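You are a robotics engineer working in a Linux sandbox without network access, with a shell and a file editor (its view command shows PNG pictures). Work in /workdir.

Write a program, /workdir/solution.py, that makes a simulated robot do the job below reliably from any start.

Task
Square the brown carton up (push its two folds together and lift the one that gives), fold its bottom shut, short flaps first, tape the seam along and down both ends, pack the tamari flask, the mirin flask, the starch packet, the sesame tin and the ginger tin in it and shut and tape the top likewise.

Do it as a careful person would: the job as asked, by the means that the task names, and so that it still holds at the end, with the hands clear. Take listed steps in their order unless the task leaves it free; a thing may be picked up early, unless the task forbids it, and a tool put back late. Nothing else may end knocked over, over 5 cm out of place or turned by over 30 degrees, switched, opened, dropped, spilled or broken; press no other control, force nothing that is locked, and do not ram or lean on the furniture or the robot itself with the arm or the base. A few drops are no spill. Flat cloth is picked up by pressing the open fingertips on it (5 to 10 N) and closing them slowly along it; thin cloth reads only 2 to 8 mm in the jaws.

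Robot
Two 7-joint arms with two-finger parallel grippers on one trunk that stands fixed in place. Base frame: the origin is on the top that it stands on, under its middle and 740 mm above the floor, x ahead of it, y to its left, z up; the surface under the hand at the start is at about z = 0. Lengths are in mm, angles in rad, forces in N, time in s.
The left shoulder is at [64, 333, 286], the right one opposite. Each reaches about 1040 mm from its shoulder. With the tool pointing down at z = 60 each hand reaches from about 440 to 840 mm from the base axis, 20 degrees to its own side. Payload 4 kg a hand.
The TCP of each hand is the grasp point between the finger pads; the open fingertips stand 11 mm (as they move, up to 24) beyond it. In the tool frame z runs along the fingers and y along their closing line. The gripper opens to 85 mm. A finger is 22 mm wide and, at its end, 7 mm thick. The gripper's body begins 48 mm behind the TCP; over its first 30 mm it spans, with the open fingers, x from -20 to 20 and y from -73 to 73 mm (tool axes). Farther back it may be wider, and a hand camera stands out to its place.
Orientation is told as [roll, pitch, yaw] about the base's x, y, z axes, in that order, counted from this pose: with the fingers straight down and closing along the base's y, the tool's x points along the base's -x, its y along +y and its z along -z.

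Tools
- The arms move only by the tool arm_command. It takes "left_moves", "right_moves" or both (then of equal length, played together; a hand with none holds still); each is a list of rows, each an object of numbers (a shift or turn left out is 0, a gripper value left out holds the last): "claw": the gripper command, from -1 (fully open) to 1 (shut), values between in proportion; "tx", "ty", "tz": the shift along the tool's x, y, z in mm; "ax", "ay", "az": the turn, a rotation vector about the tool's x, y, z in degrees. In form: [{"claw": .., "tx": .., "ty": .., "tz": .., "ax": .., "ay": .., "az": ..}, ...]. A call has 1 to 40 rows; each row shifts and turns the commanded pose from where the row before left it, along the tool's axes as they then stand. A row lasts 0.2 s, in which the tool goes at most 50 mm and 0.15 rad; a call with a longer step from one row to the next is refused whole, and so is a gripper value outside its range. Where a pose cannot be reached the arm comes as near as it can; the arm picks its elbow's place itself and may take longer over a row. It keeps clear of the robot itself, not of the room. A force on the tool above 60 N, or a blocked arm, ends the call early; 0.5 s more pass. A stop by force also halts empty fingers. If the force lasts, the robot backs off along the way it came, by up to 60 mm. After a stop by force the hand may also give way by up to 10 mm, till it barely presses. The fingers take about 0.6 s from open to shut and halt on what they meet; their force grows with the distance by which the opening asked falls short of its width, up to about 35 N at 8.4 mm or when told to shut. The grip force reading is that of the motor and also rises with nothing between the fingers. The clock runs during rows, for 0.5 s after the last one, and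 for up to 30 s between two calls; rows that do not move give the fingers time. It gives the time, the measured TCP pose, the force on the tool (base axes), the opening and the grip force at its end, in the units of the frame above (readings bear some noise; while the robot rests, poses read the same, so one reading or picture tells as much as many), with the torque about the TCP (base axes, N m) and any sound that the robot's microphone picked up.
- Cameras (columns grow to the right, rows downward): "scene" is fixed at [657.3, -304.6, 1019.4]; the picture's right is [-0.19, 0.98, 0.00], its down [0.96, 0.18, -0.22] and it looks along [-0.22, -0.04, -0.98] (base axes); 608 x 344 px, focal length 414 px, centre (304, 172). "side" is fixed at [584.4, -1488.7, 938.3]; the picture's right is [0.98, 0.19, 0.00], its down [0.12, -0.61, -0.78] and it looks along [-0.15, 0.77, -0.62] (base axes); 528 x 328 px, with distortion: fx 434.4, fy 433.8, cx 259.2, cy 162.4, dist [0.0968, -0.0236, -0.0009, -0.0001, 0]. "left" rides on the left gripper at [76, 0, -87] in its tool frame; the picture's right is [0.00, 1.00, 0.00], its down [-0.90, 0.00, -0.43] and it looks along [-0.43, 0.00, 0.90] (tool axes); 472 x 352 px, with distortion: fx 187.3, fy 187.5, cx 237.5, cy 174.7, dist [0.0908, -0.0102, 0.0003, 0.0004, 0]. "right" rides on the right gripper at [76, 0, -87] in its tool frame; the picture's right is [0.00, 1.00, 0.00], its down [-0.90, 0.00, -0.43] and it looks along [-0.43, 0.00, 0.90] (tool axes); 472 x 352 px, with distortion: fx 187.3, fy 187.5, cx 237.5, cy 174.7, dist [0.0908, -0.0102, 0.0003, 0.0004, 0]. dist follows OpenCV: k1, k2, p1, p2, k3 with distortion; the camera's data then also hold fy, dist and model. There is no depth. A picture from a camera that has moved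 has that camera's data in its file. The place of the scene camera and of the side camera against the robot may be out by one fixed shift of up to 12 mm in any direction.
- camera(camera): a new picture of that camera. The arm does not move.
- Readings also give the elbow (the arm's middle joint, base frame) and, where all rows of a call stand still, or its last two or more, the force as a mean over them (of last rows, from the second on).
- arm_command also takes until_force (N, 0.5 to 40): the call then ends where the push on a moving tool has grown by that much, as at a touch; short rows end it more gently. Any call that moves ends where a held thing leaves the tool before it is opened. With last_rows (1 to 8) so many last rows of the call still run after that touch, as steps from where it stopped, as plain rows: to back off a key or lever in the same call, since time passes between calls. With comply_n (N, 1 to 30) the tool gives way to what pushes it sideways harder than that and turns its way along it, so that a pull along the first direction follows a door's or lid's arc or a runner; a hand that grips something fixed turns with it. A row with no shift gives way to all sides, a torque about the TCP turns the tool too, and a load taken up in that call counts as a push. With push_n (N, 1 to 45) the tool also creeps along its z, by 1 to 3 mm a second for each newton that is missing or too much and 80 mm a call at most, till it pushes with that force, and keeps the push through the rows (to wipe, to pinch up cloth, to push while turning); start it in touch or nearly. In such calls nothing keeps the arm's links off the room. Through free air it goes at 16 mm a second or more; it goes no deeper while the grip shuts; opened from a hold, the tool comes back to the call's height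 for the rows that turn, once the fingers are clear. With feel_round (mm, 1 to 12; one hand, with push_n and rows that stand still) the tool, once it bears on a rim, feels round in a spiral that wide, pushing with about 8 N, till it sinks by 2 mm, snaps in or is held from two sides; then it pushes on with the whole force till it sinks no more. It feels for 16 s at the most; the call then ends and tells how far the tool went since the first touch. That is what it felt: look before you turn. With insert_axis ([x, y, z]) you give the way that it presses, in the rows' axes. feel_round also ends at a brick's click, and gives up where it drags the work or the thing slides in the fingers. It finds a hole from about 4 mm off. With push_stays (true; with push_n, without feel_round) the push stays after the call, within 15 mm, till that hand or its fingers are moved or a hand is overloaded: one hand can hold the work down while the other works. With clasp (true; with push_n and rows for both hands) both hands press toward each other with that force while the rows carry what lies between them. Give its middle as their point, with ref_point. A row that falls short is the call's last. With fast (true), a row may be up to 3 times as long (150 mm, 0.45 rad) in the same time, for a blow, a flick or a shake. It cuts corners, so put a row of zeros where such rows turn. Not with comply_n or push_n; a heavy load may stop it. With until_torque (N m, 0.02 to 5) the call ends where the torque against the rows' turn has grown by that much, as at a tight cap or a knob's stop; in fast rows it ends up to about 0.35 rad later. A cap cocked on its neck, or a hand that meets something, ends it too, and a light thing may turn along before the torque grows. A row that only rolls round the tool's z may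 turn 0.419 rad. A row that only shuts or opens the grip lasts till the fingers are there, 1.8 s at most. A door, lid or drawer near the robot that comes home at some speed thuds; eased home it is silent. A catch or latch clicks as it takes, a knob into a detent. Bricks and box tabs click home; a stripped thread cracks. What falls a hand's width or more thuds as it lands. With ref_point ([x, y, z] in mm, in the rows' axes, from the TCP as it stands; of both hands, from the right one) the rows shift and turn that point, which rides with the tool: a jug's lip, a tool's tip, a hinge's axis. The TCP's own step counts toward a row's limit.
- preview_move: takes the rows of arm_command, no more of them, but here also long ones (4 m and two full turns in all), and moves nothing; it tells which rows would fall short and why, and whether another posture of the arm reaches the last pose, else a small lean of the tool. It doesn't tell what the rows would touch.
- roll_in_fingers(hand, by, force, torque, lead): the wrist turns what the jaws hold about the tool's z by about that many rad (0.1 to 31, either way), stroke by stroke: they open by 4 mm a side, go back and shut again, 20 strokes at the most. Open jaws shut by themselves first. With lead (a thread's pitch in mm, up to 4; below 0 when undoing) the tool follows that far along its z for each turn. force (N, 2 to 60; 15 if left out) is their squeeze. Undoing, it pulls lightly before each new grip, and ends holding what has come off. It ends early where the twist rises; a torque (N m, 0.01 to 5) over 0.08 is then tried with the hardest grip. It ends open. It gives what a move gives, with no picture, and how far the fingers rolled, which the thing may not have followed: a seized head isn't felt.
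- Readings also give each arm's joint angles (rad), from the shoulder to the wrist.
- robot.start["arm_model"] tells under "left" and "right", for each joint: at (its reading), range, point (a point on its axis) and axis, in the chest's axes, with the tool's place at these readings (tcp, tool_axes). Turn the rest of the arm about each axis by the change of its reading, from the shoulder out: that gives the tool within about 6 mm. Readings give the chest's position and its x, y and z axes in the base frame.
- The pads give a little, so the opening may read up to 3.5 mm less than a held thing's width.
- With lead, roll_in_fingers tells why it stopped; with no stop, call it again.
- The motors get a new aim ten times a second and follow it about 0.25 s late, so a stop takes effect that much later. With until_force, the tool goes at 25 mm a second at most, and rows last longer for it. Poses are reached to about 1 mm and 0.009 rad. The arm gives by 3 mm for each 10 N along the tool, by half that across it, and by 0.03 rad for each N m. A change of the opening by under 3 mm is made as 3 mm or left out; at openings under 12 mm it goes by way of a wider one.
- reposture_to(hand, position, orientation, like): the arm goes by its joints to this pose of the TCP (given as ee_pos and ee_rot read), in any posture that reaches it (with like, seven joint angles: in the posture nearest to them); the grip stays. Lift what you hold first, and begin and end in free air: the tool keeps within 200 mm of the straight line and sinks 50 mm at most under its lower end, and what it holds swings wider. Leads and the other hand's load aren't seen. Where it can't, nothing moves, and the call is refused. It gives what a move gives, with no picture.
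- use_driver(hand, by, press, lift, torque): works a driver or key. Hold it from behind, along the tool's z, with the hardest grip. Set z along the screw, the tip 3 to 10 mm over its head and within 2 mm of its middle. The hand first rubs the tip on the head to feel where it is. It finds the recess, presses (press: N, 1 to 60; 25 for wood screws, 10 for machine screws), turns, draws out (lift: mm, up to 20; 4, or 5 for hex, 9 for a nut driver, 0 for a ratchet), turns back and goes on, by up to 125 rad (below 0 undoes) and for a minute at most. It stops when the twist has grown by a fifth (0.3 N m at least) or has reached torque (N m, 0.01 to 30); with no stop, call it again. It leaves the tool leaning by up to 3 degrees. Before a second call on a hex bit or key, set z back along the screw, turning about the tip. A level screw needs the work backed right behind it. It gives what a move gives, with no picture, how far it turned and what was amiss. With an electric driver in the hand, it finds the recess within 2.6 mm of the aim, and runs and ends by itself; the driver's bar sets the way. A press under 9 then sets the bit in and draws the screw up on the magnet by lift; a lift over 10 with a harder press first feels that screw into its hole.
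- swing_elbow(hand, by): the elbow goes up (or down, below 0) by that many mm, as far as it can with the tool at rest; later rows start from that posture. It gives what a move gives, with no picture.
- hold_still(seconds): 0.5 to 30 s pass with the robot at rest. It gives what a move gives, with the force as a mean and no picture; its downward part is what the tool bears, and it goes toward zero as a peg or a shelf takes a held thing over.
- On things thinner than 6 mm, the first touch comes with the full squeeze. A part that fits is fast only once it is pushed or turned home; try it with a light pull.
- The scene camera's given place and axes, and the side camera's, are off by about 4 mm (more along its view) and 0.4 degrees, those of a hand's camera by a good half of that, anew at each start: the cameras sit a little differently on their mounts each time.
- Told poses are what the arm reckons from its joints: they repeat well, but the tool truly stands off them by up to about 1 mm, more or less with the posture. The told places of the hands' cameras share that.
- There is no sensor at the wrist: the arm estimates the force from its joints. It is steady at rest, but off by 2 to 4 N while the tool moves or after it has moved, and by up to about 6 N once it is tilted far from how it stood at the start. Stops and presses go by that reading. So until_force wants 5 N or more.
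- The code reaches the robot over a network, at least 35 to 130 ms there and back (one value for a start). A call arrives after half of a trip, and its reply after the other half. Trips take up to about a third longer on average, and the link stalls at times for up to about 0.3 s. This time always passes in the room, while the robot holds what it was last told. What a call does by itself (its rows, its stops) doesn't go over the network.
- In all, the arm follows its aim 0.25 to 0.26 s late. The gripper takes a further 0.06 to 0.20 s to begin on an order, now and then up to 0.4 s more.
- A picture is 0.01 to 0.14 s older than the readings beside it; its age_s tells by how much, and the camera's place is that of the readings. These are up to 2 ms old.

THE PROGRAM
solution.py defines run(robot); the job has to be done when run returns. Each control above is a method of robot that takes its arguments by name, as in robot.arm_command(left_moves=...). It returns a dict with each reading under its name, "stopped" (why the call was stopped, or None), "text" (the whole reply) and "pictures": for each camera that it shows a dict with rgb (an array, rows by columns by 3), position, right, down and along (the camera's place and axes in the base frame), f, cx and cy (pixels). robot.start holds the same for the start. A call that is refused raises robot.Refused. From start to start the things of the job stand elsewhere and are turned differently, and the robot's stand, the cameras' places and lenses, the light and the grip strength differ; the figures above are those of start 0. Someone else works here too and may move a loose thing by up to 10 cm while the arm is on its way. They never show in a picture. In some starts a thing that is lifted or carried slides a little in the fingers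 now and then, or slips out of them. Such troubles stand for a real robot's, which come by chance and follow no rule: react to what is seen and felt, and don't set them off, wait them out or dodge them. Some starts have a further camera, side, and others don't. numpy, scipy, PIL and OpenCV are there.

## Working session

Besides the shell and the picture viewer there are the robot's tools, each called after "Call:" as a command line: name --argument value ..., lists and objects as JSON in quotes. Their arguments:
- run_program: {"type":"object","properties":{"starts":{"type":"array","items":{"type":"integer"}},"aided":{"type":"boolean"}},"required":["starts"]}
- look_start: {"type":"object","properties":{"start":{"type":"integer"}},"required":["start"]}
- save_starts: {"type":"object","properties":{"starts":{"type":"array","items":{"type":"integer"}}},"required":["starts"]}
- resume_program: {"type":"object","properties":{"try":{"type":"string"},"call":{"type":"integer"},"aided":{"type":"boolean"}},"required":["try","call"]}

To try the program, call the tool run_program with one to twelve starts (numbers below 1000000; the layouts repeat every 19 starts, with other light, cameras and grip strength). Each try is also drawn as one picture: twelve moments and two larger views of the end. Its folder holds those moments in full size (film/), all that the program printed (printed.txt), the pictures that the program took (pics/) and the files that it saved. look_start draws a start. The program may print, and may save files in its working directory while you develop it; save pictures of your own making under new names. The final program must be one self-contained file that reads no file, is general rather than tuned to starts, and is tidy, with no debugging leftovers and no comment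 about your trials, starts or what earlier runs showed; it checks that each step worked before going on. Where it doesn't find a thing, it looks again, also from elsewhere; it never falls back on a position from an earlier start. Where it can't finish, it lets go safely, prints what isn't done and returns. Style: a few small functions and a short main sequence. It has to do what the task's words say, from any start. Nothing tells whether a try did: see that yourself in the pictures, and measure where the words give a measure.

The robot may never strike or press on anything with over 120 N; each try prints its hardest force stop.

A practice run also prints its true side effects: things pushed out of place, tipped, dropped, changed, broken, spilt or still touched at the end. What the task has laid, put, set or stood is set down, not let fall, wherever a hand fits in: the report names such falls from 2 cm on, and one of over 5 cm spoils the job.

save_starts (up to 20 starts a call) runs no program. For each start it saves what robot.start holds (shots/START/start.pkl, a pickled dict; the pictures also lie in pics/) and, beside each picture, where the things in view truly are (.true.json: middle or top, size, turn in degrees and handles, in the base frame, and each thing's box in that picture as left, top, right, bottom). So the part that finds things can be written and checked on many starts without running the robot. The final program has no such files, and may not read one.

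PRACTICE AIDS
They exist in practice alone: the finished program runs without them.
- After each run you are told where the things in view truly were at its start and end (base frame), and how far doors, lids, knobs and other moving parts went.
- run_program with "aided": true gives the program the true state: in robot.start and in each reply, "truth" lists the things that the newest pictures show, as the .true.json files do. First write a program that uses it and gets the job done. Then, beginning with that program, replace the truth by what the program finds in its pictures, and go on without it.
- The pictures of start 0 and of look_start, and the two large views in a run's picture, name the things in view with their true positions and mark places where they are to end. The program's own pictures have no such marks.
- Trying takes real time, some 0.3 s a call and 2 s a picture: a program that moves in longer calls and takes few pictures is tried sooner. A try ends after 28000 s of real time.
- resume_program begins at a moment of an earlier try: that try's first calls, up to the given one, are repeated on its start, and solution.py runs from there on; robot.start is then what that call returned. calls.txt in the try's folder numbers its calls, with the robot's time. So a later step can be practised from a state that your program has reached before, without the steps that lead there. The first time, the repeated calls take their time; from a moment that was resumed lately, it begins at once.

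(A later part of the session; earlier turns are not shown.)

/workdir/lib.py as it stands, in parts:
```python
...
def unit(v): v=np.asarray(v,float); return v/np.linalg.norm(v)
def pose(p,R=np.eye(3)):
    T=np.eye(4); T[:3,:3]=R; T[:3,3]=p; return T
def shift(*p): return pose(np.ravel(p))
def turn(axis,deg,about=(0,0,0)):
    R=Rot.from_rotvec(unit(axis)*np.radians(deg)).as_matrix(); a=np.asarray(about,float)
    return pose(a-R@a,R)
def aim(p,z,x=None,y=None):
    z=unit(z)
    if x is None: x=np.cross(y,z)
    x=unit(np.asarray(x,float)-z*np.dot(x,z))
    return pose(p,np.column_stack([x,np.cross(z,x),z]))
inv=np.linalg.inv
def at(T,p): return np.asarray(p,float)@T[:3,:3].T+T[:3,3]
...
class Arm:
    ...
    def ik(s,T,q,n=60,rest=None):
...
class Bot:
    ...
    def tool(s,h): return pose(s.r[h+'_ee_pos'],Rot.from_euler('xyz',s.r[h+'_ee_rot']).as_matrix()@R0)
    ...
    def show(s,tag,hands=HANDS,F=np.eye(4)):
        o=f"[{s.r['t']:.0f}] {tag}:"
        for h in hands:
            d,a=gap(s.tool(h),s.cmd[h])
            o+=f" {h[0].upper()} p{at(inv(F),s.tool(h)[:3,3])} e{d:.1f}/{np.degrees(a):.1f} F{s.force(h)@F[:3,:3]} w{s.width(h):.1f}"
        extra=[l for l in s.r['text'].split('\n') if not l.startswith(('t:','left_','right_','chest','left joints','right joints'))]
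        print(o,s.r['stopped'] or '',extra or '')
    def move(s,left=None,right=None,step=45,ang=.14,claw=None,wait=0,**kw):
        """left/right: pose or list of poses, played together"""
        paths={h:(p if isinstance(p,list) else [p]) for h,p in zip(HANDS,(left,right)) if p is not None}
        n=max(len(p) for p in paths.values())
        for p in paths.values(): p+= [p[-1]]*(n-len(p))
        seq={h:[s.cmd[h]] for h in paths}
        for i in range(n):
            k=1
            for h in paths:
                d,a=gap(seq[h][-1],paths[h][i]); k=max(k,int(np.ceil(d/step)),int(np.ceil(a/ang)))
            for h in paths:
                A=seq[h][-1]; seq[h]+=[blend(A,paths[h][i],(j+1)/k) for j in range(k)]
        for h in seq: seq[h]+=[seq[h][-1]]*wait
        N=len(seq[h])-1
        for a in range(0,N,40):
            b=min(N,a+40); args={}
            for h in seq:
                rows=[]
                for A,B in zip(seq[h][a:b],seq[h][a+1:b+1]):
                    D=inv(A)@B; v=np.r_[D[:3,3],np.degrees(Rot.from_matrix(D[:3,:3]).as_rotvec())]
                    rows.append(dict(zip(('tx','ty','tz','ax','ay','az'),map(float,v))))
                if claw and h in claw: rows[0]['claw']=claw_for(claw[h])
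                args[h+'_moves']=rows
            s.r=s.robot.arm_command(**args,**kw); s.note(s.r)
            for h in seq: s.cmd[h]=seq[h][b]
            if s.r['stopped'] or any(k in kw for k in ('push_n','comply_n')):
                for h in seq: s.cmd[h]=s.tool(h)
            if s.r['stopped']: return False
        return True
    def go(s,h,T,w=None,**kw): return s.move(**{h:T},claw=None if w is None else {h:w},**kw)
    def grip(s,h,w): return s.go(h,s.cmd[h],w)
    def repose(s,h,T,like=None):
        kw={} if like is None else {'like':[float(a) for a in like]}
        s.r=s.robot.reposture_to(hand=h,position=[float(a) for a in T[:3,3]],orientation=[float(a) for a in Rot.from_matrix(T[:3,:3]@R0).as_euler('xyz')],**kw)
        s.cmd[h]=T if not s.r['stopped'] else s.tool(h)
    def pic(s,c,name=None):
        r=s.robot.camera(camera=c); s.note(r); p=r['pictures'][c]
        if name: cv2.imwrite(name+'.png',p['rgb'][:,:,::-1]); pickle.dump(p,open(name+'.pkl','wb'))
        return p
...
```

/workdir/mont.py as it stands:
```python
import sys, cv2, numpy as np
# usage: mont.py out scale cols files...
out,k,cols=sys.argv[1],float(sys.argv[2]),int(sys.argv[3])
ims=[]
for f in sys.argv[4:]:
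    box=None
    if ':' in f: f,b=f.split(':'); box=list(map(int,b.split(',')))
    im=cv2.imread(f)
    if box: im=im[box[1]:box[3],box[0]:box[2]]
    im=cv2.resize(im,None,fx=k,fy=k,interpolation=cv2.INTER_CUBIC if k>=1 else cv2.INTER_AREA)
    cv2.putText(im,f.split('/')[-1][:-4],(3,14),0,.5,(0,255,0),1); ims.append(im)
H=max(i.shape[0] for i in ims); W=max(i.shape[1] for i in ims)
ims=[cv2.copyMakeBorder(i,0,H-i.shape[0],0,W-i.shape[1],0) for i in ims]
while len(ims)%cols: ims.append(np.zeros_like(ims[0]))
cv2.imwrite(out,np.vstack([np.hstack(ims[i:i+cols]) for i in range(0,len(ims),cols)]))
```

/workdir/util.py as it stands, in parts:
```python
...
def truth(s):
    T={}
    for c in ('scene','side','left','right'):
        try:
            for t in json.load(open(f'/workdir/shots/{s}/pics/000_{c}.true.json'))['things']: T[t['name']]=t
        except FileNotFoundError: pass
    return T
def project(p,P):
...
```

Call:
run_program --starts '[1]' --aided true

```text
start 1: the program ran to its end; ended at 8 s after 9 calls; force stops 0; side effects: none; picture: runs/004_start1/film.png
truly, at the start (base frame, mm): brown carton middle [427.0, -583.0, 2.0], turned -30.0 degrees; tamari flask middle [279.0, -423.0, 17.0], turned 156.0 degrees; brown carton inside top [406.0, -619.0, 74.0], turned -30.0 degrees; mirin flask middle [372.0, -335.0, 17.0], turned 154.0 degrees; starch packet middle [532.0, -375.0, 18.0], turned -147.0 degrees; sesame tin middle [458.0, -278.0, 19.0], turned -152.0 degrees; ginger tin middle [243.0, -510.0, 20.0], turned 68.0 degrees; brown carton left bottom flap middle [361.0, -636.0, 8.0], turned to 0.0 degrees (shut 90.0, open 0.0); brown carton left wall middle [402.0, -568.0, 8.0], turned to 2.0 degrees (shut 90.0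, open 0.0); brown carton front bottom flap middle [385.0, -655.0, 2.0], turned to 0.0 degrees (shut 90.0, open 0.0); brown carton back bottom flap middle [505.0, -726.0, 11.0], turned to 0.0 degrees (shut 90.0, open 0.0); brown carton back wall middle [548.0, -654.0, 11.0], turned to 178.0 degrees (shut 90.0, open 0.0); brown carton left top flap middle [442.0, -499.0, 8.0], turned to 0.0 degrees (shut 90.0, open 0.0); brown carton front top flap middle [470.0, -511.0, 2.0], turned to 0.0 degrees (shut 90.0, open 0.0); brown carton back top flap middle [591.0, -582.0, 11.0], turned to 0.0 degrees (shut 90.0, open 0.0); red tape gun middle [701.0, -727.0, 29.0], turned 45.0 degrees
truly, at the end (base frame, mm): brown carton middle [427.0, -583.0, 2.0], turned -30.0 degrees; tamari flask middle [279.0, -423.0, 17.0], turned 156.0 degrees; brown carton inside top [406.0, -619.0, 74.0], turned -30.0 degrees; mirin flask middle [372.0, -335.0, 17.0], turned 154.0 degrees; starch packet middle [532.0, -375.0, 18.0], turned -147.0 degrees; sesame tin middle [458.0, -278.0, 19.0], turned -152.0 degrees; ginger tin middle [243.0, -510.0, 20.0], turned 68.0 degrees; brown carton back bottom flap middle [505.0, -726.0, 11.0], turned to 0.0 degrees (shut 90.0, open 0.0); brown carton back wall middle [548.0, -654.0, 11.0], turned to 178.0 degrees (shut 90.0, open 0.0); red tape gun middle [701.0, -727.0, 29.0], turned 45.0 degrees; brown carton back top flap middle [591.0, -582.0, 11.0], turned to 0.0 degrees (shut 90.0, open 0.0); brown carton front bottom flap middle [385.0, -655.0, 2.0], turned to 0.0 degrees (shut 90.0, open 0.0); brown carton left bottom flap middle [361.0, -636.0, 8.0], turned to 0.0 degrees (shut 90.0, open 0.0); brown carton left wall middle [402.0, -568.0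, 8.0], turned to 2.0 degrees (shut 90.0, open 0.0); brown carton front top flap middle [470.0, -511.0, 2.0], turned to 0.0 degrees (shut 90.0, open 0.0); brown carton left top flap middle [442.0, -499.0, 8.0], turned to 0.0 degrees (shut 90.0, open 0.0)
truly, parts that move: brown carton left bottom flap turns from 90 (shut) to 0 (open) degrees: 0 at the start, 0 to 0 on the way, 0 at the end; brown carton left wall turns from 90 (shut) to 0 (open) degrees: 2 at the start, 2 to 2 on the way, 2 at the end; brown carton front bottom flap turns from 90 (shut) to 0 (open) degrees: 0 at the start, 0 to 0 on the way, 0 at the end; brown carton back bottom flap turns from 90 (shut) to 0 (open) degrees: 0 at the start, 0 to 0 on the way, 0 at the end; brown carton back wall turns from 90 (shut) to 0 (open) degrees: 178 at the start, 178 to 178 on the way, 178 at the end; brown carton left top flap turns from 90 (shut) to 0 (open) degrees: 0 at the start, 0 to 0 on the way, 0 at the end; brown carton front top flap turns from 90 (shut) to 0 (open) degrees: 0 at the start, 0 to 0 on the way, 0 at the end; brown carton back top flap turns from 90 (shut) to 0 (open) degrees: 0 at the start, 0 to 0 on the way, 0 at the end
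[3] above: L p[372.3 -53.8 338. ] e0.1/0.0 F[ 0.  -0.2 -0.1] w85.1 R p[ 542.3 -727.6  214.4] e122.4/50.4 F[-0.2  0.4  0.7] w55.3  ['right hand out of reach, approached as far as the arm can: row 10 (row 10: joint 7 at its end (1 is at the shoulder); short by 8.0 mm and 0.052 rad)']
[-0.2, 1.24, 1.82, 1.15, -1.52, 1.86, -3.06]
[5] at: L p[372.3 -53.7 338. ] e0.2/0.0 F[0.1 0.  0.2] w85.1 R p[ 562.5 -731.2   96. ] e130.7/50.5 F[ 1.1  0.  -0.4] w55.3  
[6] shut: L p[372.4 -53.8 337.9] e0.0/0.0 F[-0.1 -0.1 -0.2] w85.1 R p[ 562.3 -731.1   96.1] e130.9/50.3 F[ 1.1  0.  -0.5] w0.0  
[8] up: L p[372.4 -53.7 337.9] e0.1/0.0 F[ 0.1 -0.2 -0.3] w85.1 R p[ 564.9 -726.2  146.6] e118.3/50.7 F[-0.9  0.3 -0.5] w0.0  ['right hand out of reach, approached as far as the arm can: row 3 (row 3: joint 7 at its end (1 is at the shoulder); short by 24.0 mm and 0.0 rad)']
t: 7.9
left_ee_pos: [372.4, -53.7, 337.9]
left_ee_rot: [0.0, 0.0, 0.0]
left_force: [0.1, -0.2, -0.3]
left_wrist_torque: [0.04, 0.01, 0.0]
left_gripper_width: 85.1
left_grip_force: 0.1
left_joint angles: [0.906, 0.443, 0.037, 1.187, -0.016, 1.511, 2.269]
left_elbow: [176.0, 190.9, 665.9]
right_ee_pos: [564.9, -726.2, 146.6]
right_ee_rot: [0.156, -0.077, -1.3]
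right_force: [-0.9, 0.3, -0.5]
right_wrist_torque: [-0.01, -0.17, 0.01]
right_gripper_width: 0.0
right_grip_force: 22.1
right_joint angles: [-0.176, 1.328, 1.745, 1.192, -1.571, 1.756, -3.061]
right_elbow: [461.0, -414.1, 380.2]
right hand out of reach, approached as far as the arm can: row 3 (row 3: joint 7 at its end (1 is at the shoulder); short by 24.0 mm and 0.0 rad)
right joints allow a turn about the tool's z of: [0.0, -6.109]
chest position: [0.0, 0.1, 285.9]
chest axes: [[1.0, 0.0, 0.0], [0.0, 1.0, 0.0], [0.0, 0.0, 1.0]]
{'name': 'red tape gun', 'centre': [701.0, -727.0, 29.0], 'size': [307.0, 125.0, 58.0], 'yaw': 45.0, 'tilt': 0, 'foot_top_z': [0.0, 58.0], 'handles': [[647.0, -805.0, 29.0]]}
```

```bash
cd /workdir; cat >> lib.py <<'EOF'
    def posture(s,h,T,q7=None):
        """elbow-up posture for a pose, by IK from a few seeds"""
        A=s.arm[h]; d=T[:3,3]-300*T[:3,2]-A.pt[1]; head=np.arctan2(d[1],d[0])
        best=None
        for q5 in (0,1.5,-1.5):
          for q6 in (1.2,-1.):
            for k in ((-2,0,2) if q7 is None else (q7,)):
                q,ok=A.ik(T,[head*(1 if h=='right' else -1),.6,0,1.4,q5,q6,k])
                c=abs(q[2])*2+abs(q[4])*.5+abs(q[6])*.2
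                if ok and (best is None or c<best[0]): best=(c,q)
        return None if best is None else best[1]
    def to(s,h,T,q7=None):
        q=s.posture(h,T,q7); s.repose(h,T,q); s.show('repose',[h]); print('    want',None if q is None else q.round(2).tolist(),'got',s.q(h).round(2).tolist())
EOF
python3 - <<'EOF'
import re
s=open('/workdir/lib.py').read()
s=s.replace("""            if s.r['stopped']: return False
""","""            if s.r['stopped']: return False
            if 'out of reach' in s.r['text']:
                for h in seq: s.cmd[h]=s.tool(h)
                s.show('SHORT'); print([s.q(h).round(2).tolist() for h in seq]); raise RuntimeError('short')
""")
open('/workdir/lib.py','w').write(s)
EOF
cat > solution.py <<'EOF'
import sys; sys.path.insert(0,'/workdir')
from lib import *
def run(robot):
    b=Bot(robot)
    g=b.truth['red tape gun']; H=np.array(g['handles'][0])
    d=turn(Z,55)[:3,0]; n=np.cross(Z,d)
    G=aim(H,-Z-0.25*n,x=d)
    b.to('right',G@shift(0,0,-120))
    b.pic('right','a')
    b.go('right',G,55,step=25); b.show('at')
    b.grip('right',0); b.show('shut'); b.pic('right','b')
    b.go('right',shift(0,0,250)@G,step=25); b.show('up'); print(b.r['right_wrist_torque'])
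    b.pic('right','c'); b.pic('scene','d'); b.pic('side','e'); print(b.truth['red tape gun'])
EOF
```

```text
(no output)
```

Call:
run_program --starts '[1]' --aided true

```text
start 1: the program crashed; ended at 19 s after 6 calls; force stops 0; side effects: tape gun is still touched; picture: runs/005_start1/film.png
truly, at the start (base frame, mm): brown carton middle [427.0, -583.0, 2.0], turned -30.0 degrees; tamari flask middle [279.0, -423.0, 17.0], turned 156.0 degrees; brown carton inside top [406.0, -619.0, 74.0], turned -30.0 degrees; mirin flask middle [372.0, -335.0, 17.0], turned 154.0 degrees; starch packet middle [532.0, -375.0, 18.0], turned -147.0 degrees; sesame tin middle [458.0, -278.0, 19.0], turned -152.0 degrees; ginger tin middle [243.0, -510.0, 20.0], turned 68.0 degrees; brown carton left bottom flap middle [361.0, -636.0, 8.0], turned to 0.0 degrees (shut 90.0, open 0.0); brown carton left wall middle [402.0, -568.0, 8.0], turned to 2.0 degrees (shut 90.0, open 0.0); brown carton front bottom flap middle [385.0, -655.0, 2.0], turned to 0.0 degrees (shut 90.0, open 0.0); brown carton back bottom flap middle [505.0, -726.0, 11.0], turned to 0.0 degrees (shut 90.0, open 0.0); brown carton back wall middle [548.0, -654.0, 11.0], turned to 178.0 degrees (shut 90.0, open 0.0); brown carton left top flap middle [442.0, -499.0, 8.0], turned to 0.0 degrees (shut 90.0, open 0.0); brown carton front top flap middle [470.0, -511.0, 2.0], turned to 0.0 degrees (shut 90.0, open 0.0); brown carton back top flap middle [591.0, -582.0, 11.0], turned to 0.0 degrees (shut 90.0, open 0.0); red tape gun middle [701.0, -727.0, 29.0], turned 45.0 degrees
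truly, at the end (base frame, mm): brown carton middle [420.0, -581.0, 2.0], turned -30.0 degrees; tamari flask middle [279.0, -423.0, 17.0], turned 156.0 degrees; brown carton inside top [398.0, -617.0, 74.0], turned -30.0 degrees; mirin flask middle [372.0, -335.0, 17.0], turned 154.0 degrees; starch packet middle [532.0, -375.0, 18.0], turned -147.0 degrees; sesame tin middle [458.0, -278.0, 19.0], turned -152.0 degrees; ginger tin middle [243.0, -510.0, 20.0], turned 68.0 degrees; red tape gun middle [693.0, -730.0, 215.0], turned 46.0 degrees; brown carton right bottom flap middle [526.0, -735.0, 4.0], turned to -0.0 degrees (shut 90.0, open 0.0); brown carton back bottom flap middle [498.0, -724.0, 11.0], turned to 0.0 degrees (shut 90.0, open 0.0); brown carton back wall middle [540.0, -651.0, 11.0], turned to 178.0 degrees (shut 90.0, open 0.0); chicken chunk middle [840.0, -921.0, 20.0], turned 135.0 degrees; brown carton back top flap middle [583.0, -579.0, 11.0], turned to 0.0 degrees (shut 90.0, open 0.0); chicken chunk middle [891.0, -870.0, 20.0], turned -163.0 degrees; chicken chunk middle [891.0, -972.0, 20.0], turned -178.0 degrees; chicken chunk middle [942.0, -921.0, 20.0], turned -116.0 degrees
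truly, parts that move: brown carton left bottom flap turns from 90 (shut) to 0 (open) degrees: 0 at the start, 0 to 0 on the way, 0 at the end; brown carton left wall turns from 90 (shut) to 0 (open) degrees: 2 at the start, 2 to 2 on the way, 2 at the end; brown carton front bottom flap turns from 90 (shut) to 0 (open) degrees: 0 at the start, 0 to 0 on the way, 0 at the end; brown carton back bottom flap turns from 90 (shut) to 0 (open) degrees: 0 at the start, 0 to 0 on the way, 0 at the end; brown carton back wall turns from 90 (shut) to 0 (open) degrees: 178 at the start, 178 to 178 on the way, 178 at the end; brown carton left top flap turns from 90 (shut) to 0 (open) degrees: 0 at the start, 0 to 0 on the way, 0 at the end; brown carton front top flap turns from 90 (shut) to 0 (open) degrees: 0 at the start, 0 to 0 on the way, 0 at the end; brown carton back top flap turns from 90 (shut) to 0 (open) degrees: 0 at the start, 0 to 0 on the way, 0 at the end
[12] repose: R p[ 623.  -788.4  145.7] e0.3/0.3 F[-1.  -0.4 -0.2] w85.1  
    want [-0.66, 0.97, 0.09, 0.86, -0.11, 1.08, 1.7] got [-0.67, 0.97, 0.07, 0.86, -0.08, 1.08, 1.68]
[14] at: L p[372.3 -53.7 338. ] e0.2/0.0 F[-0.2 -0.2  0. ] w85.1 R p[ 646.8 -805.8   29.9] e1.2/0.4 F[-0.2  0.1 -0.1] w55.3  
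[16] shut: L p[372.3 -53.8 337.9] e0.1/0.0 F[-0.1 -0.2 -0.3] w85.1 R p[ 647.8 -804.7   33.3] e4.4/0.3 F[0.2 1.6 4.5] w21.6  
[19] SHORT: L p[372.4 -53.8 337.9] e0.0/0.0 F[-0.2  0.  -0.4] w85.1 R p[ 646.6 -804.9  270.5] e0.0/0.0 F[-0.1  1.  -5.4] w22.0  ['right hand out of reach, approached as far as the arm can: row 10 (row 10: joint 4 at its end (1 is at the shoulder); short by 9.0 mm and 0.0 rad)']
[[-0.68, 1.16, 0.08, 0.04, -0.08, 1.7, 1.65]]
Traceback (most recent call last):
  File "solution.py", line 12, in run
    b.go('right',shift(0,0,250)@G,step=25); b.show('up'); print(b.r['right_wrist_torque'])
    ~~~~^^^^^^^^^^^^^^^^^^^^^^^^^^^^^^^^^^
  File "/workdir/lib.py", line 110, in go
    def go(s,h,T,w=None,**kw): return s.move(**{h:T},claw=None if w is None else {h:w},**kw)
                                      ~~~~~~^^^^^^^^^^^^^^^^^^^^^^^^^^^^^^^^^^^^^^^^^^^^^^^^
  File "/workdir/lib.py", line 108, in move
    s.show('SHORT'); print([s.q(h).round(2).tolist() for h in seq]); raise RuntimeError('short')
                                                                     ^^^^^^^^^^^^^^^^^^^^^^^^^^^
RuntimeError: short
```

```bash
cd /workdir; cat >> lib.py <<'EOF'
CAM=pose([76,0,-87],np.array([[0,1,0],[-.902,0,-.431],[-.431,0,.902]]).T)
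def look(eye,target,down):
    """tool pose that puts the hand camera at eye, looking at target, picture's down near 'down'"""
    return aim(eye,np.array(target,float)-eye,y=down)@inv(CAM)
EOF
cat > solution.py <<'EOF'
import sys; sys.path.insert(0,'/workdir')
from lib import *
def run(robot):
    b=Bot(robot)
    b.pic('right','a'); g=b.truth['red tape gun']; print(g)
    Tg=pose(g['centre'])@turn(Z,g['yaw'])
    grasp=inv(Tg)@b.tool('right'); print(grasp.round(3).tolist())
    Tg=pose([430,-330,250])@turn(Z,90)
    b.go('right',Tg@grasp,step=30); b.show('gun'); 
    nose=at(Tg,[135,15,0]); print(nose)
    up=turn(Y,0)
    # from above
    for i,(eye,tg,dn) in enumerate([(nose+[0,-10,150],nose+[0,20,0],[0,1,0]),(nose+[0,70,130],nose+[0,40,0],[0,1,0]),(nose+[0,130,50],nose+[0,0,30],[0,0,1])]):
        T=look(eye,tg,dn)
        try:
            b.to('left',T); b.pic('left',f'b{i}'); print(b.truth['red tape gun'])
        except robot.Refused as e: print(e)
EOF
```

```text
(no output)
```

Call:
resume_program --try "005_start1" --call 6 --aided true

```text
start 1: the program ran to its end; ended at 40 s after 8 calls; force stops 0; side effects: tape gun is still touched; picture: runs/006_start1/film.png
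truly, at the start (base frame, mm): brown carton middle [427.0, -583.0, 2.0], turned -30.0 degrees; tamari flask middle [279.0, -423.0, 17.0], turned 156.0 degrees; brown carton inside top [406.0, -619.0, 74.0], turned -30.0 degrees; mirin flask middle [372.0, -335.0, 17.0], turned 154.0 degrees; starch packet middle [532.0, -375.0, 18.0], turned -147.0 degrees; sesame tin middle [458.0, -278.0, 19.0], turned -152.0 degrees; ginger tin middle [243.0, -510.0, 20.0], turned 68.0 degrees; brown carton left bottom flap middle [361.0, -636.0, 8.0], turned to 0.0 degrees (shut 90.0, open 0.0); brown carton left wall middle [402.0, -568.0, 8.0], turned to 2.0 degrees (shut 90.0, open 0.0); brown carton front bottom flap middle [385.0, -655.0, 2.0], turned to 0.0 degrees (shut 90.0, open 0.0); brown carton back bottom flap middle [505.0, -726.0, 11.0], turned to 0.0 degrees (shut 90.0, open 0.0); brown carton back wall middle [548.0, -654.0, 11.0], turned to 178.0 degrees (shut 90.0, open 0.0); brown carton left top flap middle [442.0, -499.0, 8.0], turned to 0.0 degrees (shut 90.0, open 0.0); brown carton front top flap middle [470.0, -511.0, 2.0], turned to 0.0 degrees (shut 90.0, open 0.0); brown carton back top flap middle [591.0, -582.0, 11.0], turned to 0.0 degrees (shut 90.0, open 0.0); red tape gun middle [701.0, -727.0, 29.0], turned 45.0 degrees
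truly, at the end (base frame, mm): brown carton middle [420.0, -581.0, 2.0], turned -30.0 degrees; tamari flask middle [279.0, -423.0, 17.0], turned 156.0 degrees; brown carton inside top [398.0, -617.0, 74.0], turned -30.0 degrees; mirin flask middle [372.0, -335.0, 17.0], turned 154.0 degrees; starch packet middle [532.0, -375.0, 18.0], turned -147.0 degrees; sesame tin middle [458.0, -278.0, 19.0], turned -152.0 degrees; ginger tin middle [243.0, -510.0, 20.0], turned 68.0 degrees; red tape gun middle [435.0, -339.0, 242.0], turned 87.0 degrees; brown carton left top flap middle [434.0, -497.0, 8.0], turned to 0.0 degrees (shut 90.0, open 0.0); brown carton front top flap middle [462.0, -508.0, 2.0], turned to 0.0 degrees (shut 90.0, open 0.0); brown carton left wall middle [394.0, -566.0, 8.0], turned to 2.0 degrees (shut 90.0, open 0.0); carton leaflet middle [691.0, -279.0, 133.0], turned -49.0 degrees; brown carton back top flap middle [583.0, -579.0, 11.0], turned to 0.0 degrees (shut 90.0, open 0.0); brown carton left bottom flap middle [353.0, -635.0, 8.0], turned to 0.0 degrees (shut 90.0, open 0.0); brown carton right top flap middle [607.0, -597.0, 4.0], turned to -0.0 degrees (shut 90.0, open 0.0); brown carton back wall middle [540.0, -651.0, 11.0], turned to 178.0 degrees (shut 90.0, open 0.0)
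truly, parts that move: brown carton left bottom flap turns from 90 (shut) to 0 (open) degrees: 0 at the start, 0 to 0 on the way, 0 at the end; brown carton left wall turns from 90 (shut) to 0 (open) degrees: 2 at the start, 2 to 2 on the way, 2 at the end; brown carton front bottom flap turns from 90 (shut) to 0 (open) degrees: 0 at the start, 0 to 0 on the way, 0 at the end; brown carton back bottom flap turns from 90 (shut) to 0 (open) degrees: 0 at the start, 0 to 0 on the way, 0 at the end; brown carton back wall turns from 90 (shut) to 0 (open) degrees: 178 at the start, 178 to 178 on the way, 178 at the end; brown carton left top flap turns from 90 (shut) to 0 (open) degrees: 0 at the start, 0 to 0 on the way, 0 at the end; brown carton front top flap turns from 90 (shut) to 0 (open) degrees: 0 at the start, 0 to 0 on the way, 0 at the end; brown carton back top flap turns from 90 (shut) to 0 (open) degrees: 0 at the start, 0 to 0 on the way, 0 at the end
{'name': 'red tape gun', 'centre': [693.0, -730.0, 215.0], 'size': [307.0, 125.0, 58.0], 'yaw': 46.0, 'tilt': 37, 'foot_top_z': [93.0, 338.0], 'handles': [[653.0, -796.0, 271.0]]}
[[0.987, 0.156, 0.028, -86.18], [0.158, -0.956, -0.247, -18.581], [-0.012, 0.248, -0.969, 55.7], [0.0, 0.0, 0.0, 1.0]]
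[23] gun: L p[372.4 -53.8 337.8] e0.1/0.0 F[ 0.  -0.3  0.1] w85.1 R p[ 448.  -414.9  308.5] e3.1/1.0 F[-0.1 -0.5 -5.2] w22.0  
[ 415. -195.  250.]
[28] repose: L p[ 415.3 -152.5  297.1] e0.4/0.1 F[-1.6 -2.6  2. ] w85.1  
    want [0.74, 0.59, -0.21, 1.13, -0.04, 1.24, 0.67] got [0.74, 0.59, -0.21, 1.12, -0.04, 1.25, 0.67]
{'name': 'red tape gun', 'centre': [435.0, -339.0, 242.0], 'size': [307.0, 125.0, 58.0], 'yaw': 87.0, 'tilt': 43, 'foot_top_z': [107.0, 376.0], 'handles': [[448.0, -409.0, 305.0]]}
[31] repose: L p[ 414.8 -119.8  264.1] e0.5/0.3 F[-0.5 -2.7 -0.5] w85.1  
    want [0.57, 0.42, -0.08, 1.7, -0.77, 0.75, 1.45] got [0.55, 0.42, -0.12, 1.7, -0.74, 0.74, 1.42]
{'name': 'red tape gun', 'centre': [435.0, -339.0, 242.0], 'size': [307.0, 125.0, 58.0], 'yaw': 87.0, 'tilt': 43, 'foot_top_z': [107.0, 376.0], 'handles': [[448.0, -409.0, 305.0]]}
[40] repose: L p[ 415.2 -179.5  313.7] e0.3/0.2 F[ 1.2 -0.6 -0.8] w85.1  
    want [0.62, 0.44, 0.01, 1.74, -1.3, 0.78, -1.27] got [0.64, 0.44, 0.03, 1.74, -1.31, 0.78, -1.26]
{'name': 'red tape gun', 'centre': [435.0, -339.0, 242.0], 'size': [307.0, 125.0, 58.0], 'yaw': 87.0, 'tilt': 43, 'foot_top_z': [107.0, 376.0], 'handles': [[448.0, -409.0, 305.0]]}
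```

```bash
cd /workdir; P=runs/006_start1; python3 mont.py v/c1.png 1.6 2 $P/a.png $P/b0.png $P/b1.png $P/film/11*
```

```text
(no output)
```

View /workdir/v/c1.png

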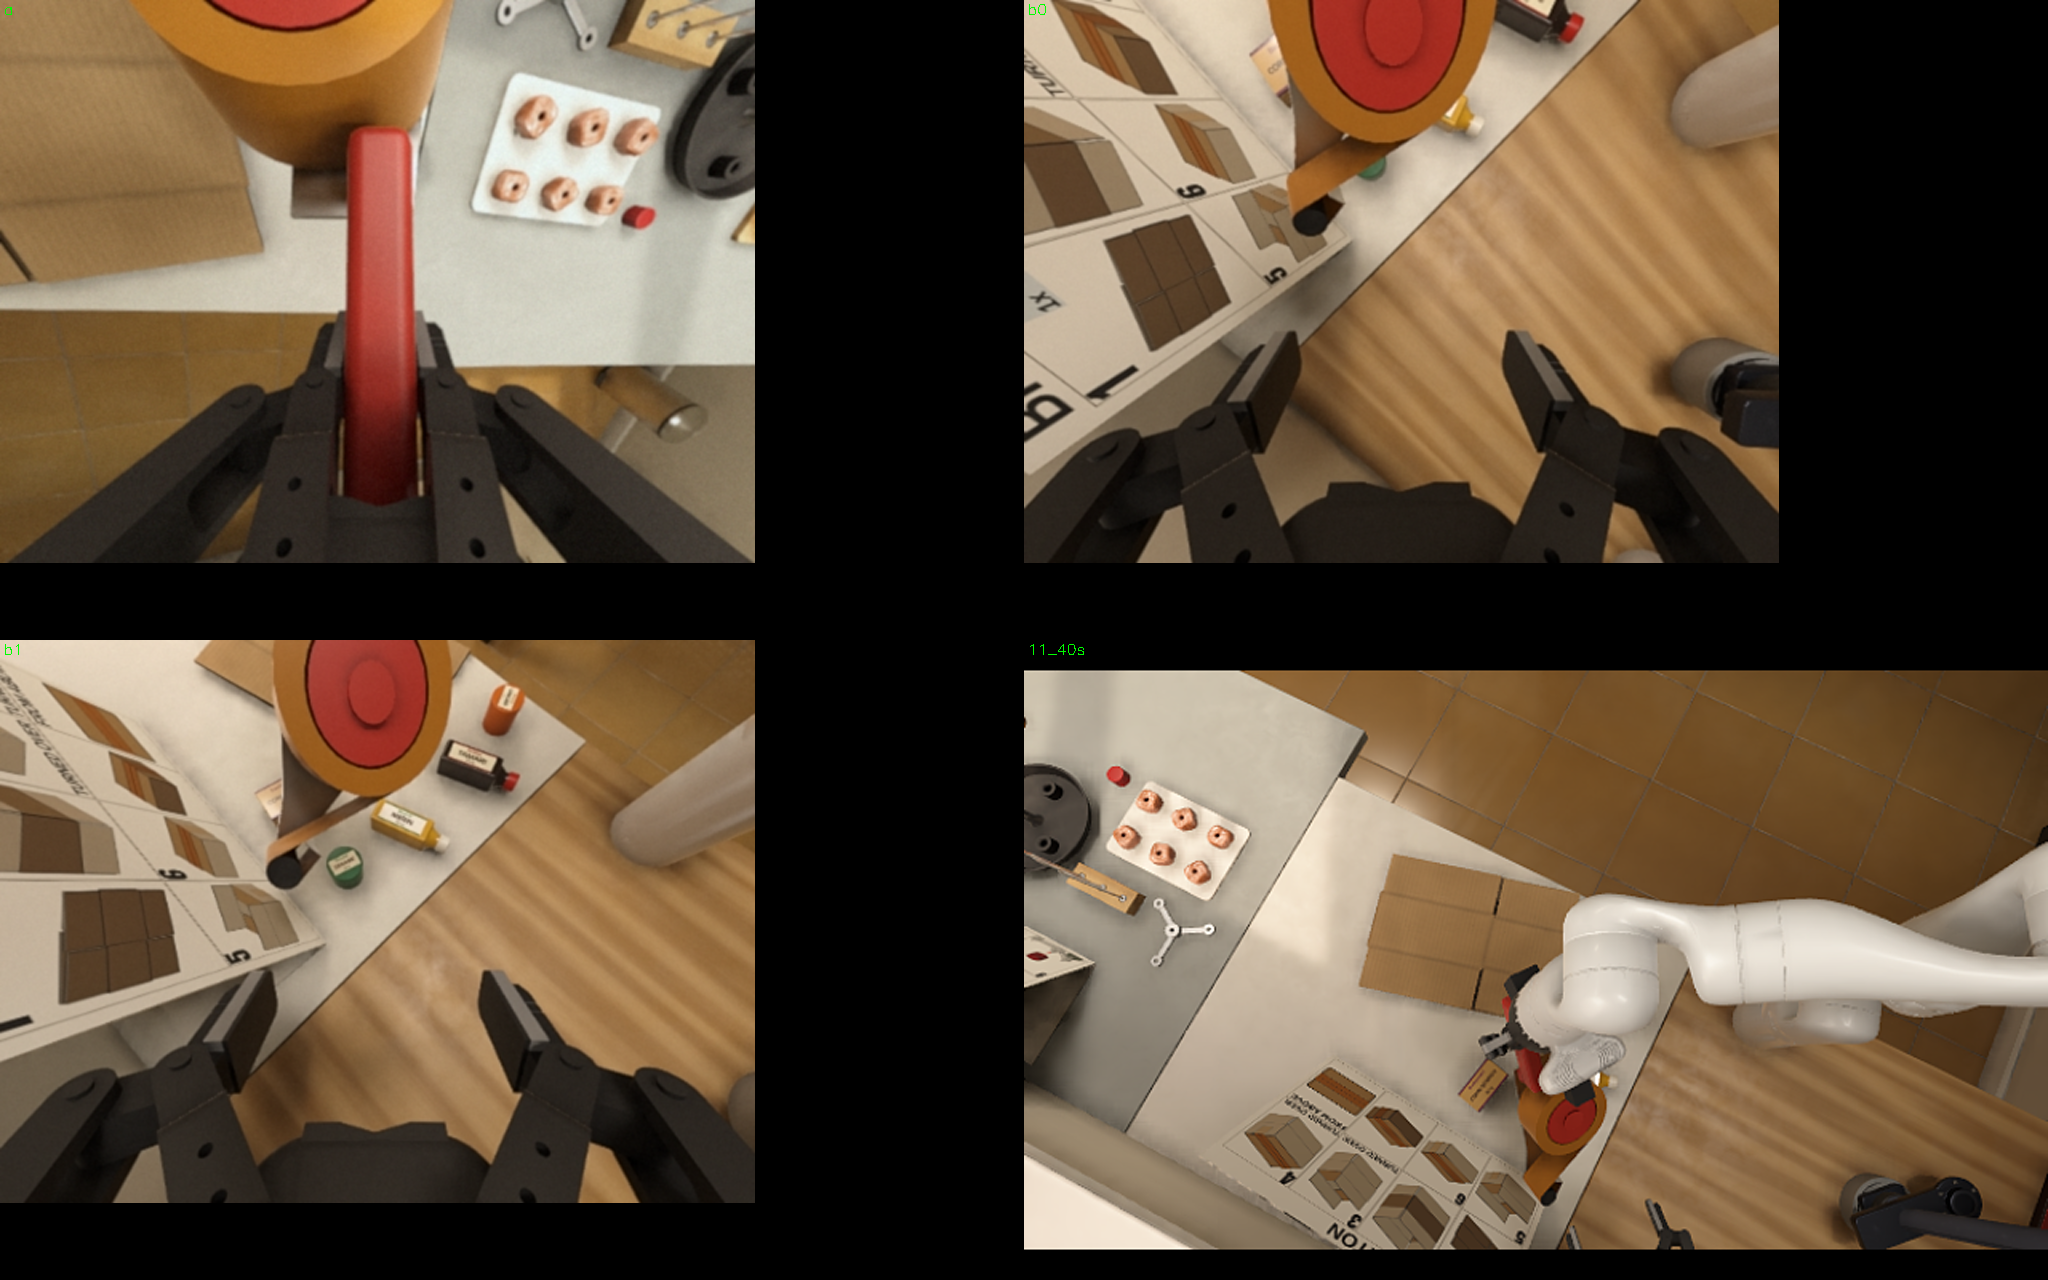

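```bash
cd /workdir; cat > solution.py <<'EOF'
import sys; sys.path.insert(0,'/workdir')
from lib import *
def run(robot):
    b=Bot(robot)
    b.to('right',aim([560,-600,200],[.15,-.1,-1],x=[1,-.3,0])); b.pic('right','a'); g=b.truth['red tape gun']; print(g)
    Tg=pose(g['centre'])@turn(Z,g['yaw'])
    nose=at(Tg,[130,-35,0]); print(nose)
    o=unit([1,-.3,0]); s=np.cross(Z,o)
    for i,T in enumerate([aim(nose-76*o+[0,0,50],[0,0,-1],x=o),aim(nose-76*o+20*s+[0,0,5],[0,0,-1],x=o),aim(nose-110*o+40*s+[0,0,0],o*.5+[0,0,-1],x=o),aim(nose-30*o+100*s+[0,0,0],o*.6-.8*s+[0,0,-1],x=o-s)]):
        try:
            b.go('right',shift(0,0,60)@T,0); b.go('right',T); b.show('at',['right']); b.pic('right',f'b{i}'); b.go('right',shift(0,0,60)@T)
        except RuntimeError as e: print(e)
EOF
```

```text
(no output)
```

Call:
run_program --starts '[9]' --aided true

```text
start 9: the program ran to its end; ended at 23 s after 18 calls; force stops 0; side effects: none; picture: runs/007_start9/film.png
truly, at the start (base frame, mm): brown carton middle [467.0, -435.0, 2.0], turned -39.0 degrees; tamari flask middle [189.0, -460.0, 17.0], turned -4.0 degrees; brown carton inside top [440.0, -467.0, 74.0], turned -39.0 degrees; mirin flask middle [361.0, -193.0, 17.0], turned 130.0 degrees; starch packet middle [309.0, -357.0, 18.0], turned 25.0 degrees; sesame tin middle [455.0, -243.0, 19.0], turned -157.0 degrees; ginger tin middle [366.0, -292.0, 20.0], turned -138.0 degrees; brown carton left bottom flap middle [393.0, -478.0, 8.0], turned to 0.0 degrees (shut 90.0, open 0.0); brown carton front bottom flap middle [414.0, -500.0, 2.0], turned to 0.0 degrees (shut 90.0, open 0.0); brown carton left wall middle [443.0, -416.0, 8.0], turned to 2.0 degrees (shut 90.0, open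 0.0); brown carton back bottom flap middle [522.0, -588.0, 11.0], turned to 0.0 degrees (shut 90.0, open 0.0); brown carton back wall middle [575.0, -523.0, 11.0], turned to 178.0 degrees (shut 90.0, open 0.0); brown carton right bottom flap middle [548.0, -604.0, 4.0], turned to -0.0 degrees (shut 90.0, open 0.0); carton leaflet middle [682.0, -237.0, 133.0], turned -50.0 degrees; brown carton left top flap middle [494.0, -354.0, 8.0], turned to 0.0 degrees (shut 90.0, open 0.0); brown carton front top flap middle [519.0, -369.0, 2.0], turned to 0.0 degrees (shut 90.0, open 0.0)
truly, at the end (base frame, mm): brown carton middle [467.0, -434.0, 2.0], turned -39.0 degrees; tamari flask middle [189.0, -460.0, 17.0], turned -4.0 degrees; brown carton inside top [440.0, -467.0, 74.0], turned -39.0 degrees; mirin flask middle [361.0, -193.0, 17.0], turned 130.0 degrees; starch packet middle [309.0, -357.0, 18.0], turned 25.0 degrees; sesame tin middle [455.0, -243.0, 19.0], turned -157.0 degrees; ginger tin middle [366.0, -292.0, 20.0], turned -138.0 degrees; brown carton right top flap middle [649.0, -480.0, 4.0], turned to 0.2 degrees (shut 90.0, open 0.0); brown carton back top flap middle [628.0, -458.0, 11.0], turned to 0.0 degrees (shut 90.0, open 0.0); brown carton right wall middle [599.0, -542.0, 4.0], turned to 2.0 degrees (shut 90.0, open 0.0); red tape gun middle [639.0, -713.0, 29.0], turned 46.0 degrees; brown carton back wall middle [575.0, -523.0, 11.0], turned to 178.0 degrees (shut 90.0, open 0.0); brown carton right bottom flap middle [548.0, -604.0, 4.0], turned to 0.0 degrees (shut 90.0, open 0.0); brown carton back bottom flap middle [522.0, -588.0, 11.0], turned to 0.0 degrees (shut 90.0, open 0.0); skewer brace middle [927.0, -766.0, 7.0], turned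 15.0 degrees; brown carton front top flap middle [519.0, -369.0, 2.0], turned to -0.0 degrees (shut 90.0, open 0.0)
truly, parts that move: brown carton left bottom flap turns from 90 (shut) to 0 (open) degrees: 0 at the start, 0 to 0 on the way, 0 at the end; brown carton front bottom flap turns from 90 (shut) to 0 (open) degrees: 0 at the start, 0 to 0 on the way, -0 at the end; brown carton left wall turns from 90 (shut) to 0 (open) degrees: 2 at the start, 2 to 2 on the way, 2 at the end; brown carton back bottom flap turns from 90 (shut) to 0 (open) degrees: 0 at the start, 0 to 0 on the way, 0 at the end; brown carton back wall turns from 90 (shut) to 0 (open) degrees: 178 at the start, 178 to 178 on the way, 178 at the end; brown carton right bottom flap turns from 90 (shut) to 0 (open) degrees: -0 at the start, -0 to -0 on the way, 0 at the end; brown carton left top flap turns from 90 (shut) to 0 (open) degrees: 0 at the start, 0 to 0 on the way, 0 at the end; brown carton front top flap turns from 90 (shut) to 0 (open) degrees: 0 at the start, 0 to 0 on the way, -0 at the end
[8] repose: R p[ 559.9 -600.   200.2] e0.2/0.3 F[ 0.9  0.7 -0.1] w85.1  
    want [-0.51, 0.58, -0.04, 1.43, 0.05, 0.95, 0.17] got [-0.5, 0.58, -0.02, 1.43, 0.04, 0.96, 0.18]
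{'name': 'red tape gun', 'centre': [639.0, -713.0, 29.0], 'size': [307.0, 125.0, 58.0], 'yaw': 46.0, 'tilt': 0, 'foot_top_z': [0.0, 58.0], 'handles': [[587.0, -792.0, 29.0]]}
[ 754.5 -643.8   29. ]
[11] at: R p[ 681.2 -621.9   78.6] e0.6/0.2 F[ 0.4  1.7 -1.3] w0.0  
[14] at: R p[ 687.5 -602.9   34.3] e0.3/0.2 F[ 0.7 -0.3  0.3] w0.0  
[18] at: R p[ 661.3 -573.9   33.4] e4.5/0.3 F[-1.8 -0.2  7.3] w0.0  
[22] at: R p[ 754.5 -539.5   29. ] e0.1/0.2 F[ 1.5 -1.8  0.8] w0.0
```

```bash
cd /workdir; P=runs/007_start9; python3 mont.py v/c1.png 1.6 2 $P/b0.png $P/b1.png $P/b2.png $P/b3.png
```

```text
(no output)
```

View /workdir/v/c1.png

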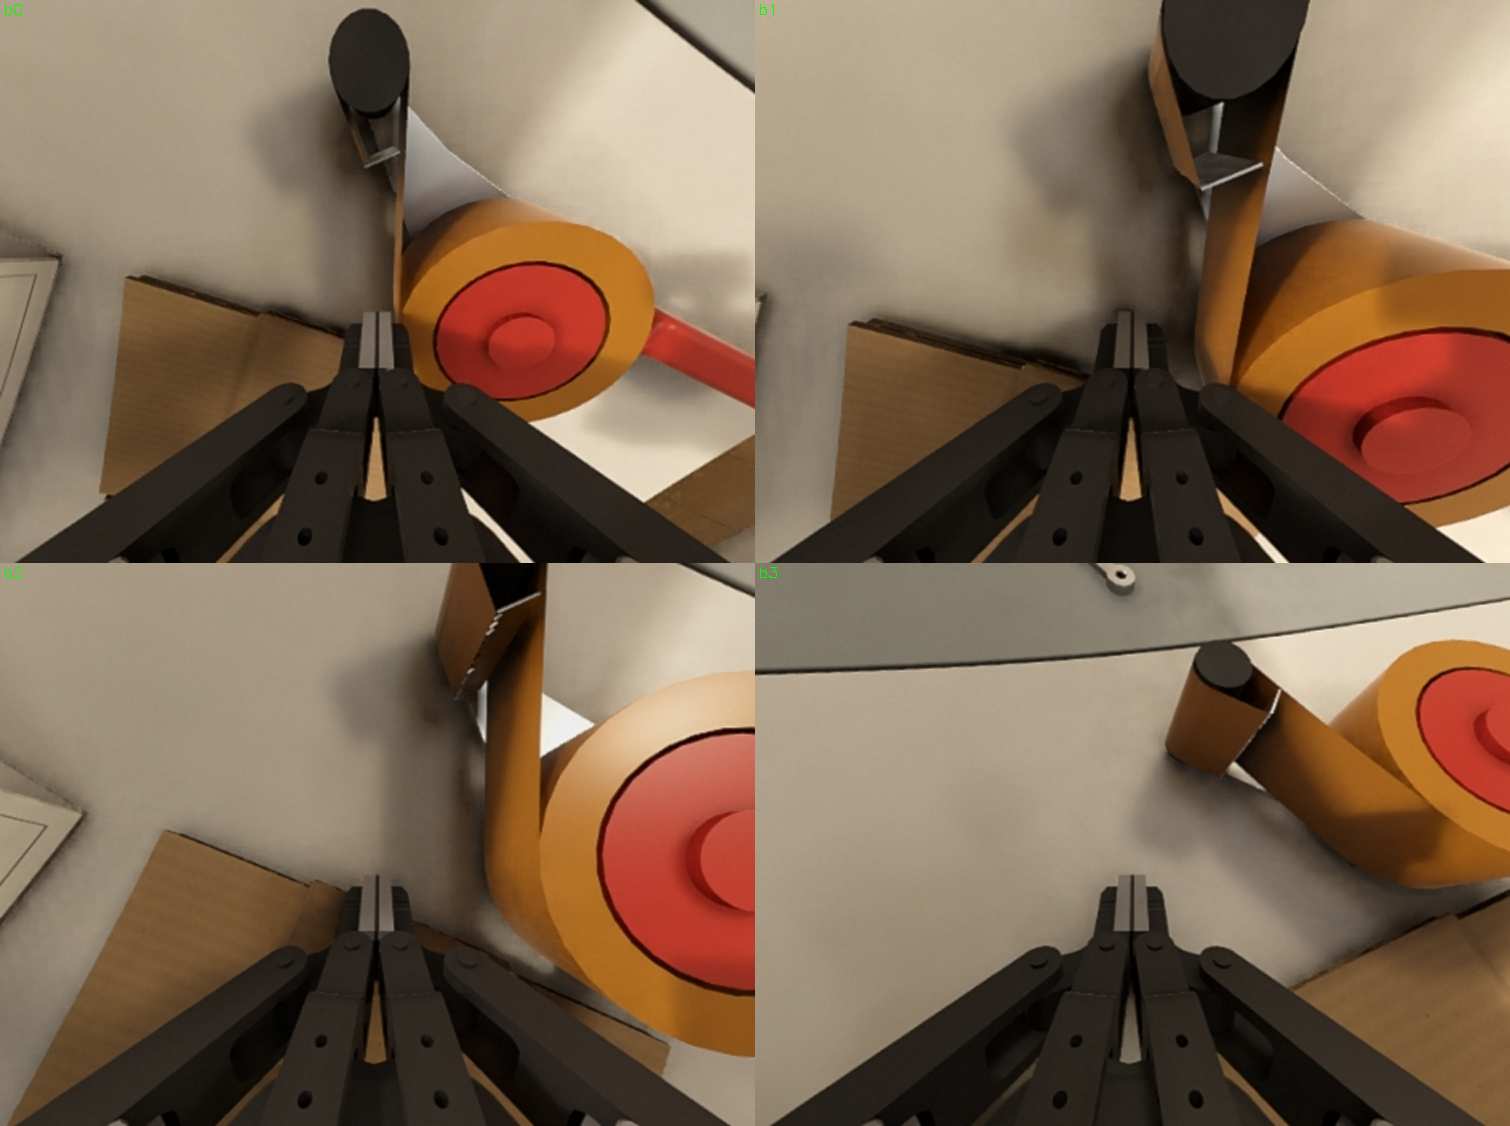

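```bash
cd /workdir; cat >> util.py <<'EOF'
def rect(p,T,x0,x1,y0,y1,res=1,z=0):
    """plane z of frame T, x to the right, y up"""
    xs=np.arange(x0,x1,res); ys=np.arange(y1,y0,-res)
    Xg,Yg=np.meshgrid(xs,ys)
    P=np.stack([Xg,Yg,np.full_like(Xg,z,dtype=float)],-1)@T[:3,:3].T+T[:3,3]
    uv=np.nan_to_num(project(p,P),nan=-10).astype(np.float32)
    return cv2.remap(p['rgb'],uv[...,0],uv[...,1],cv2.INTER_CUBIC)[:,:,::-1].copy()
def grid(im,x0,x1,y0,y1,res,step=20):
    o=im.copy()
    for x in np.arange(np.ceil(x0/step)*step,x1,step):
        c=int(round((x-x0)/res)); cv2.line(o,(c,0),(c,im.shape[0]),(0,255,0),1)
    for y in np.arange(np.ceil(y0/step)*step,y1,step):
        r=int(round((y1-y)/res)); cv2.line(o,(0,r),(im.shape[1],r),(0,255,0),1)
    im=cv2.addWeighted(im,.7,o,.3,0)
    for x in np.arange(np.ceil(x0/step)*step,x1,step): cv2.putText(im,'%d'%x,(int((x-x0)/res),10),0,.35,(255,0,0),1)
    for y in np.arange(np.ceil(y0/step)*step,y1,step): cv2.putText(im,'%d'%y,(0,int((y1-y)/res)),0,.35,(255,0,0),1)
    return im
def pk(path): return pickle.load(open(path,'rb'))
EOF
python3 -c "
from util import *; from lib import *
Tg=pose([639,-713,0])@turn(Z,46)
B=(-170,170,-80,80,.25)
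a=grid(rect(pk('runs/007_start9/a.pkl'),Tg,*B,z=54),*B)
b=grid(rect(pk('runs/007_start9/b0.pkl'),Tg,*B,z=54),*B)
cv2.imwrite('v/c1.png',np.vstack([a,b]))
"
```

```text
(no output)
```

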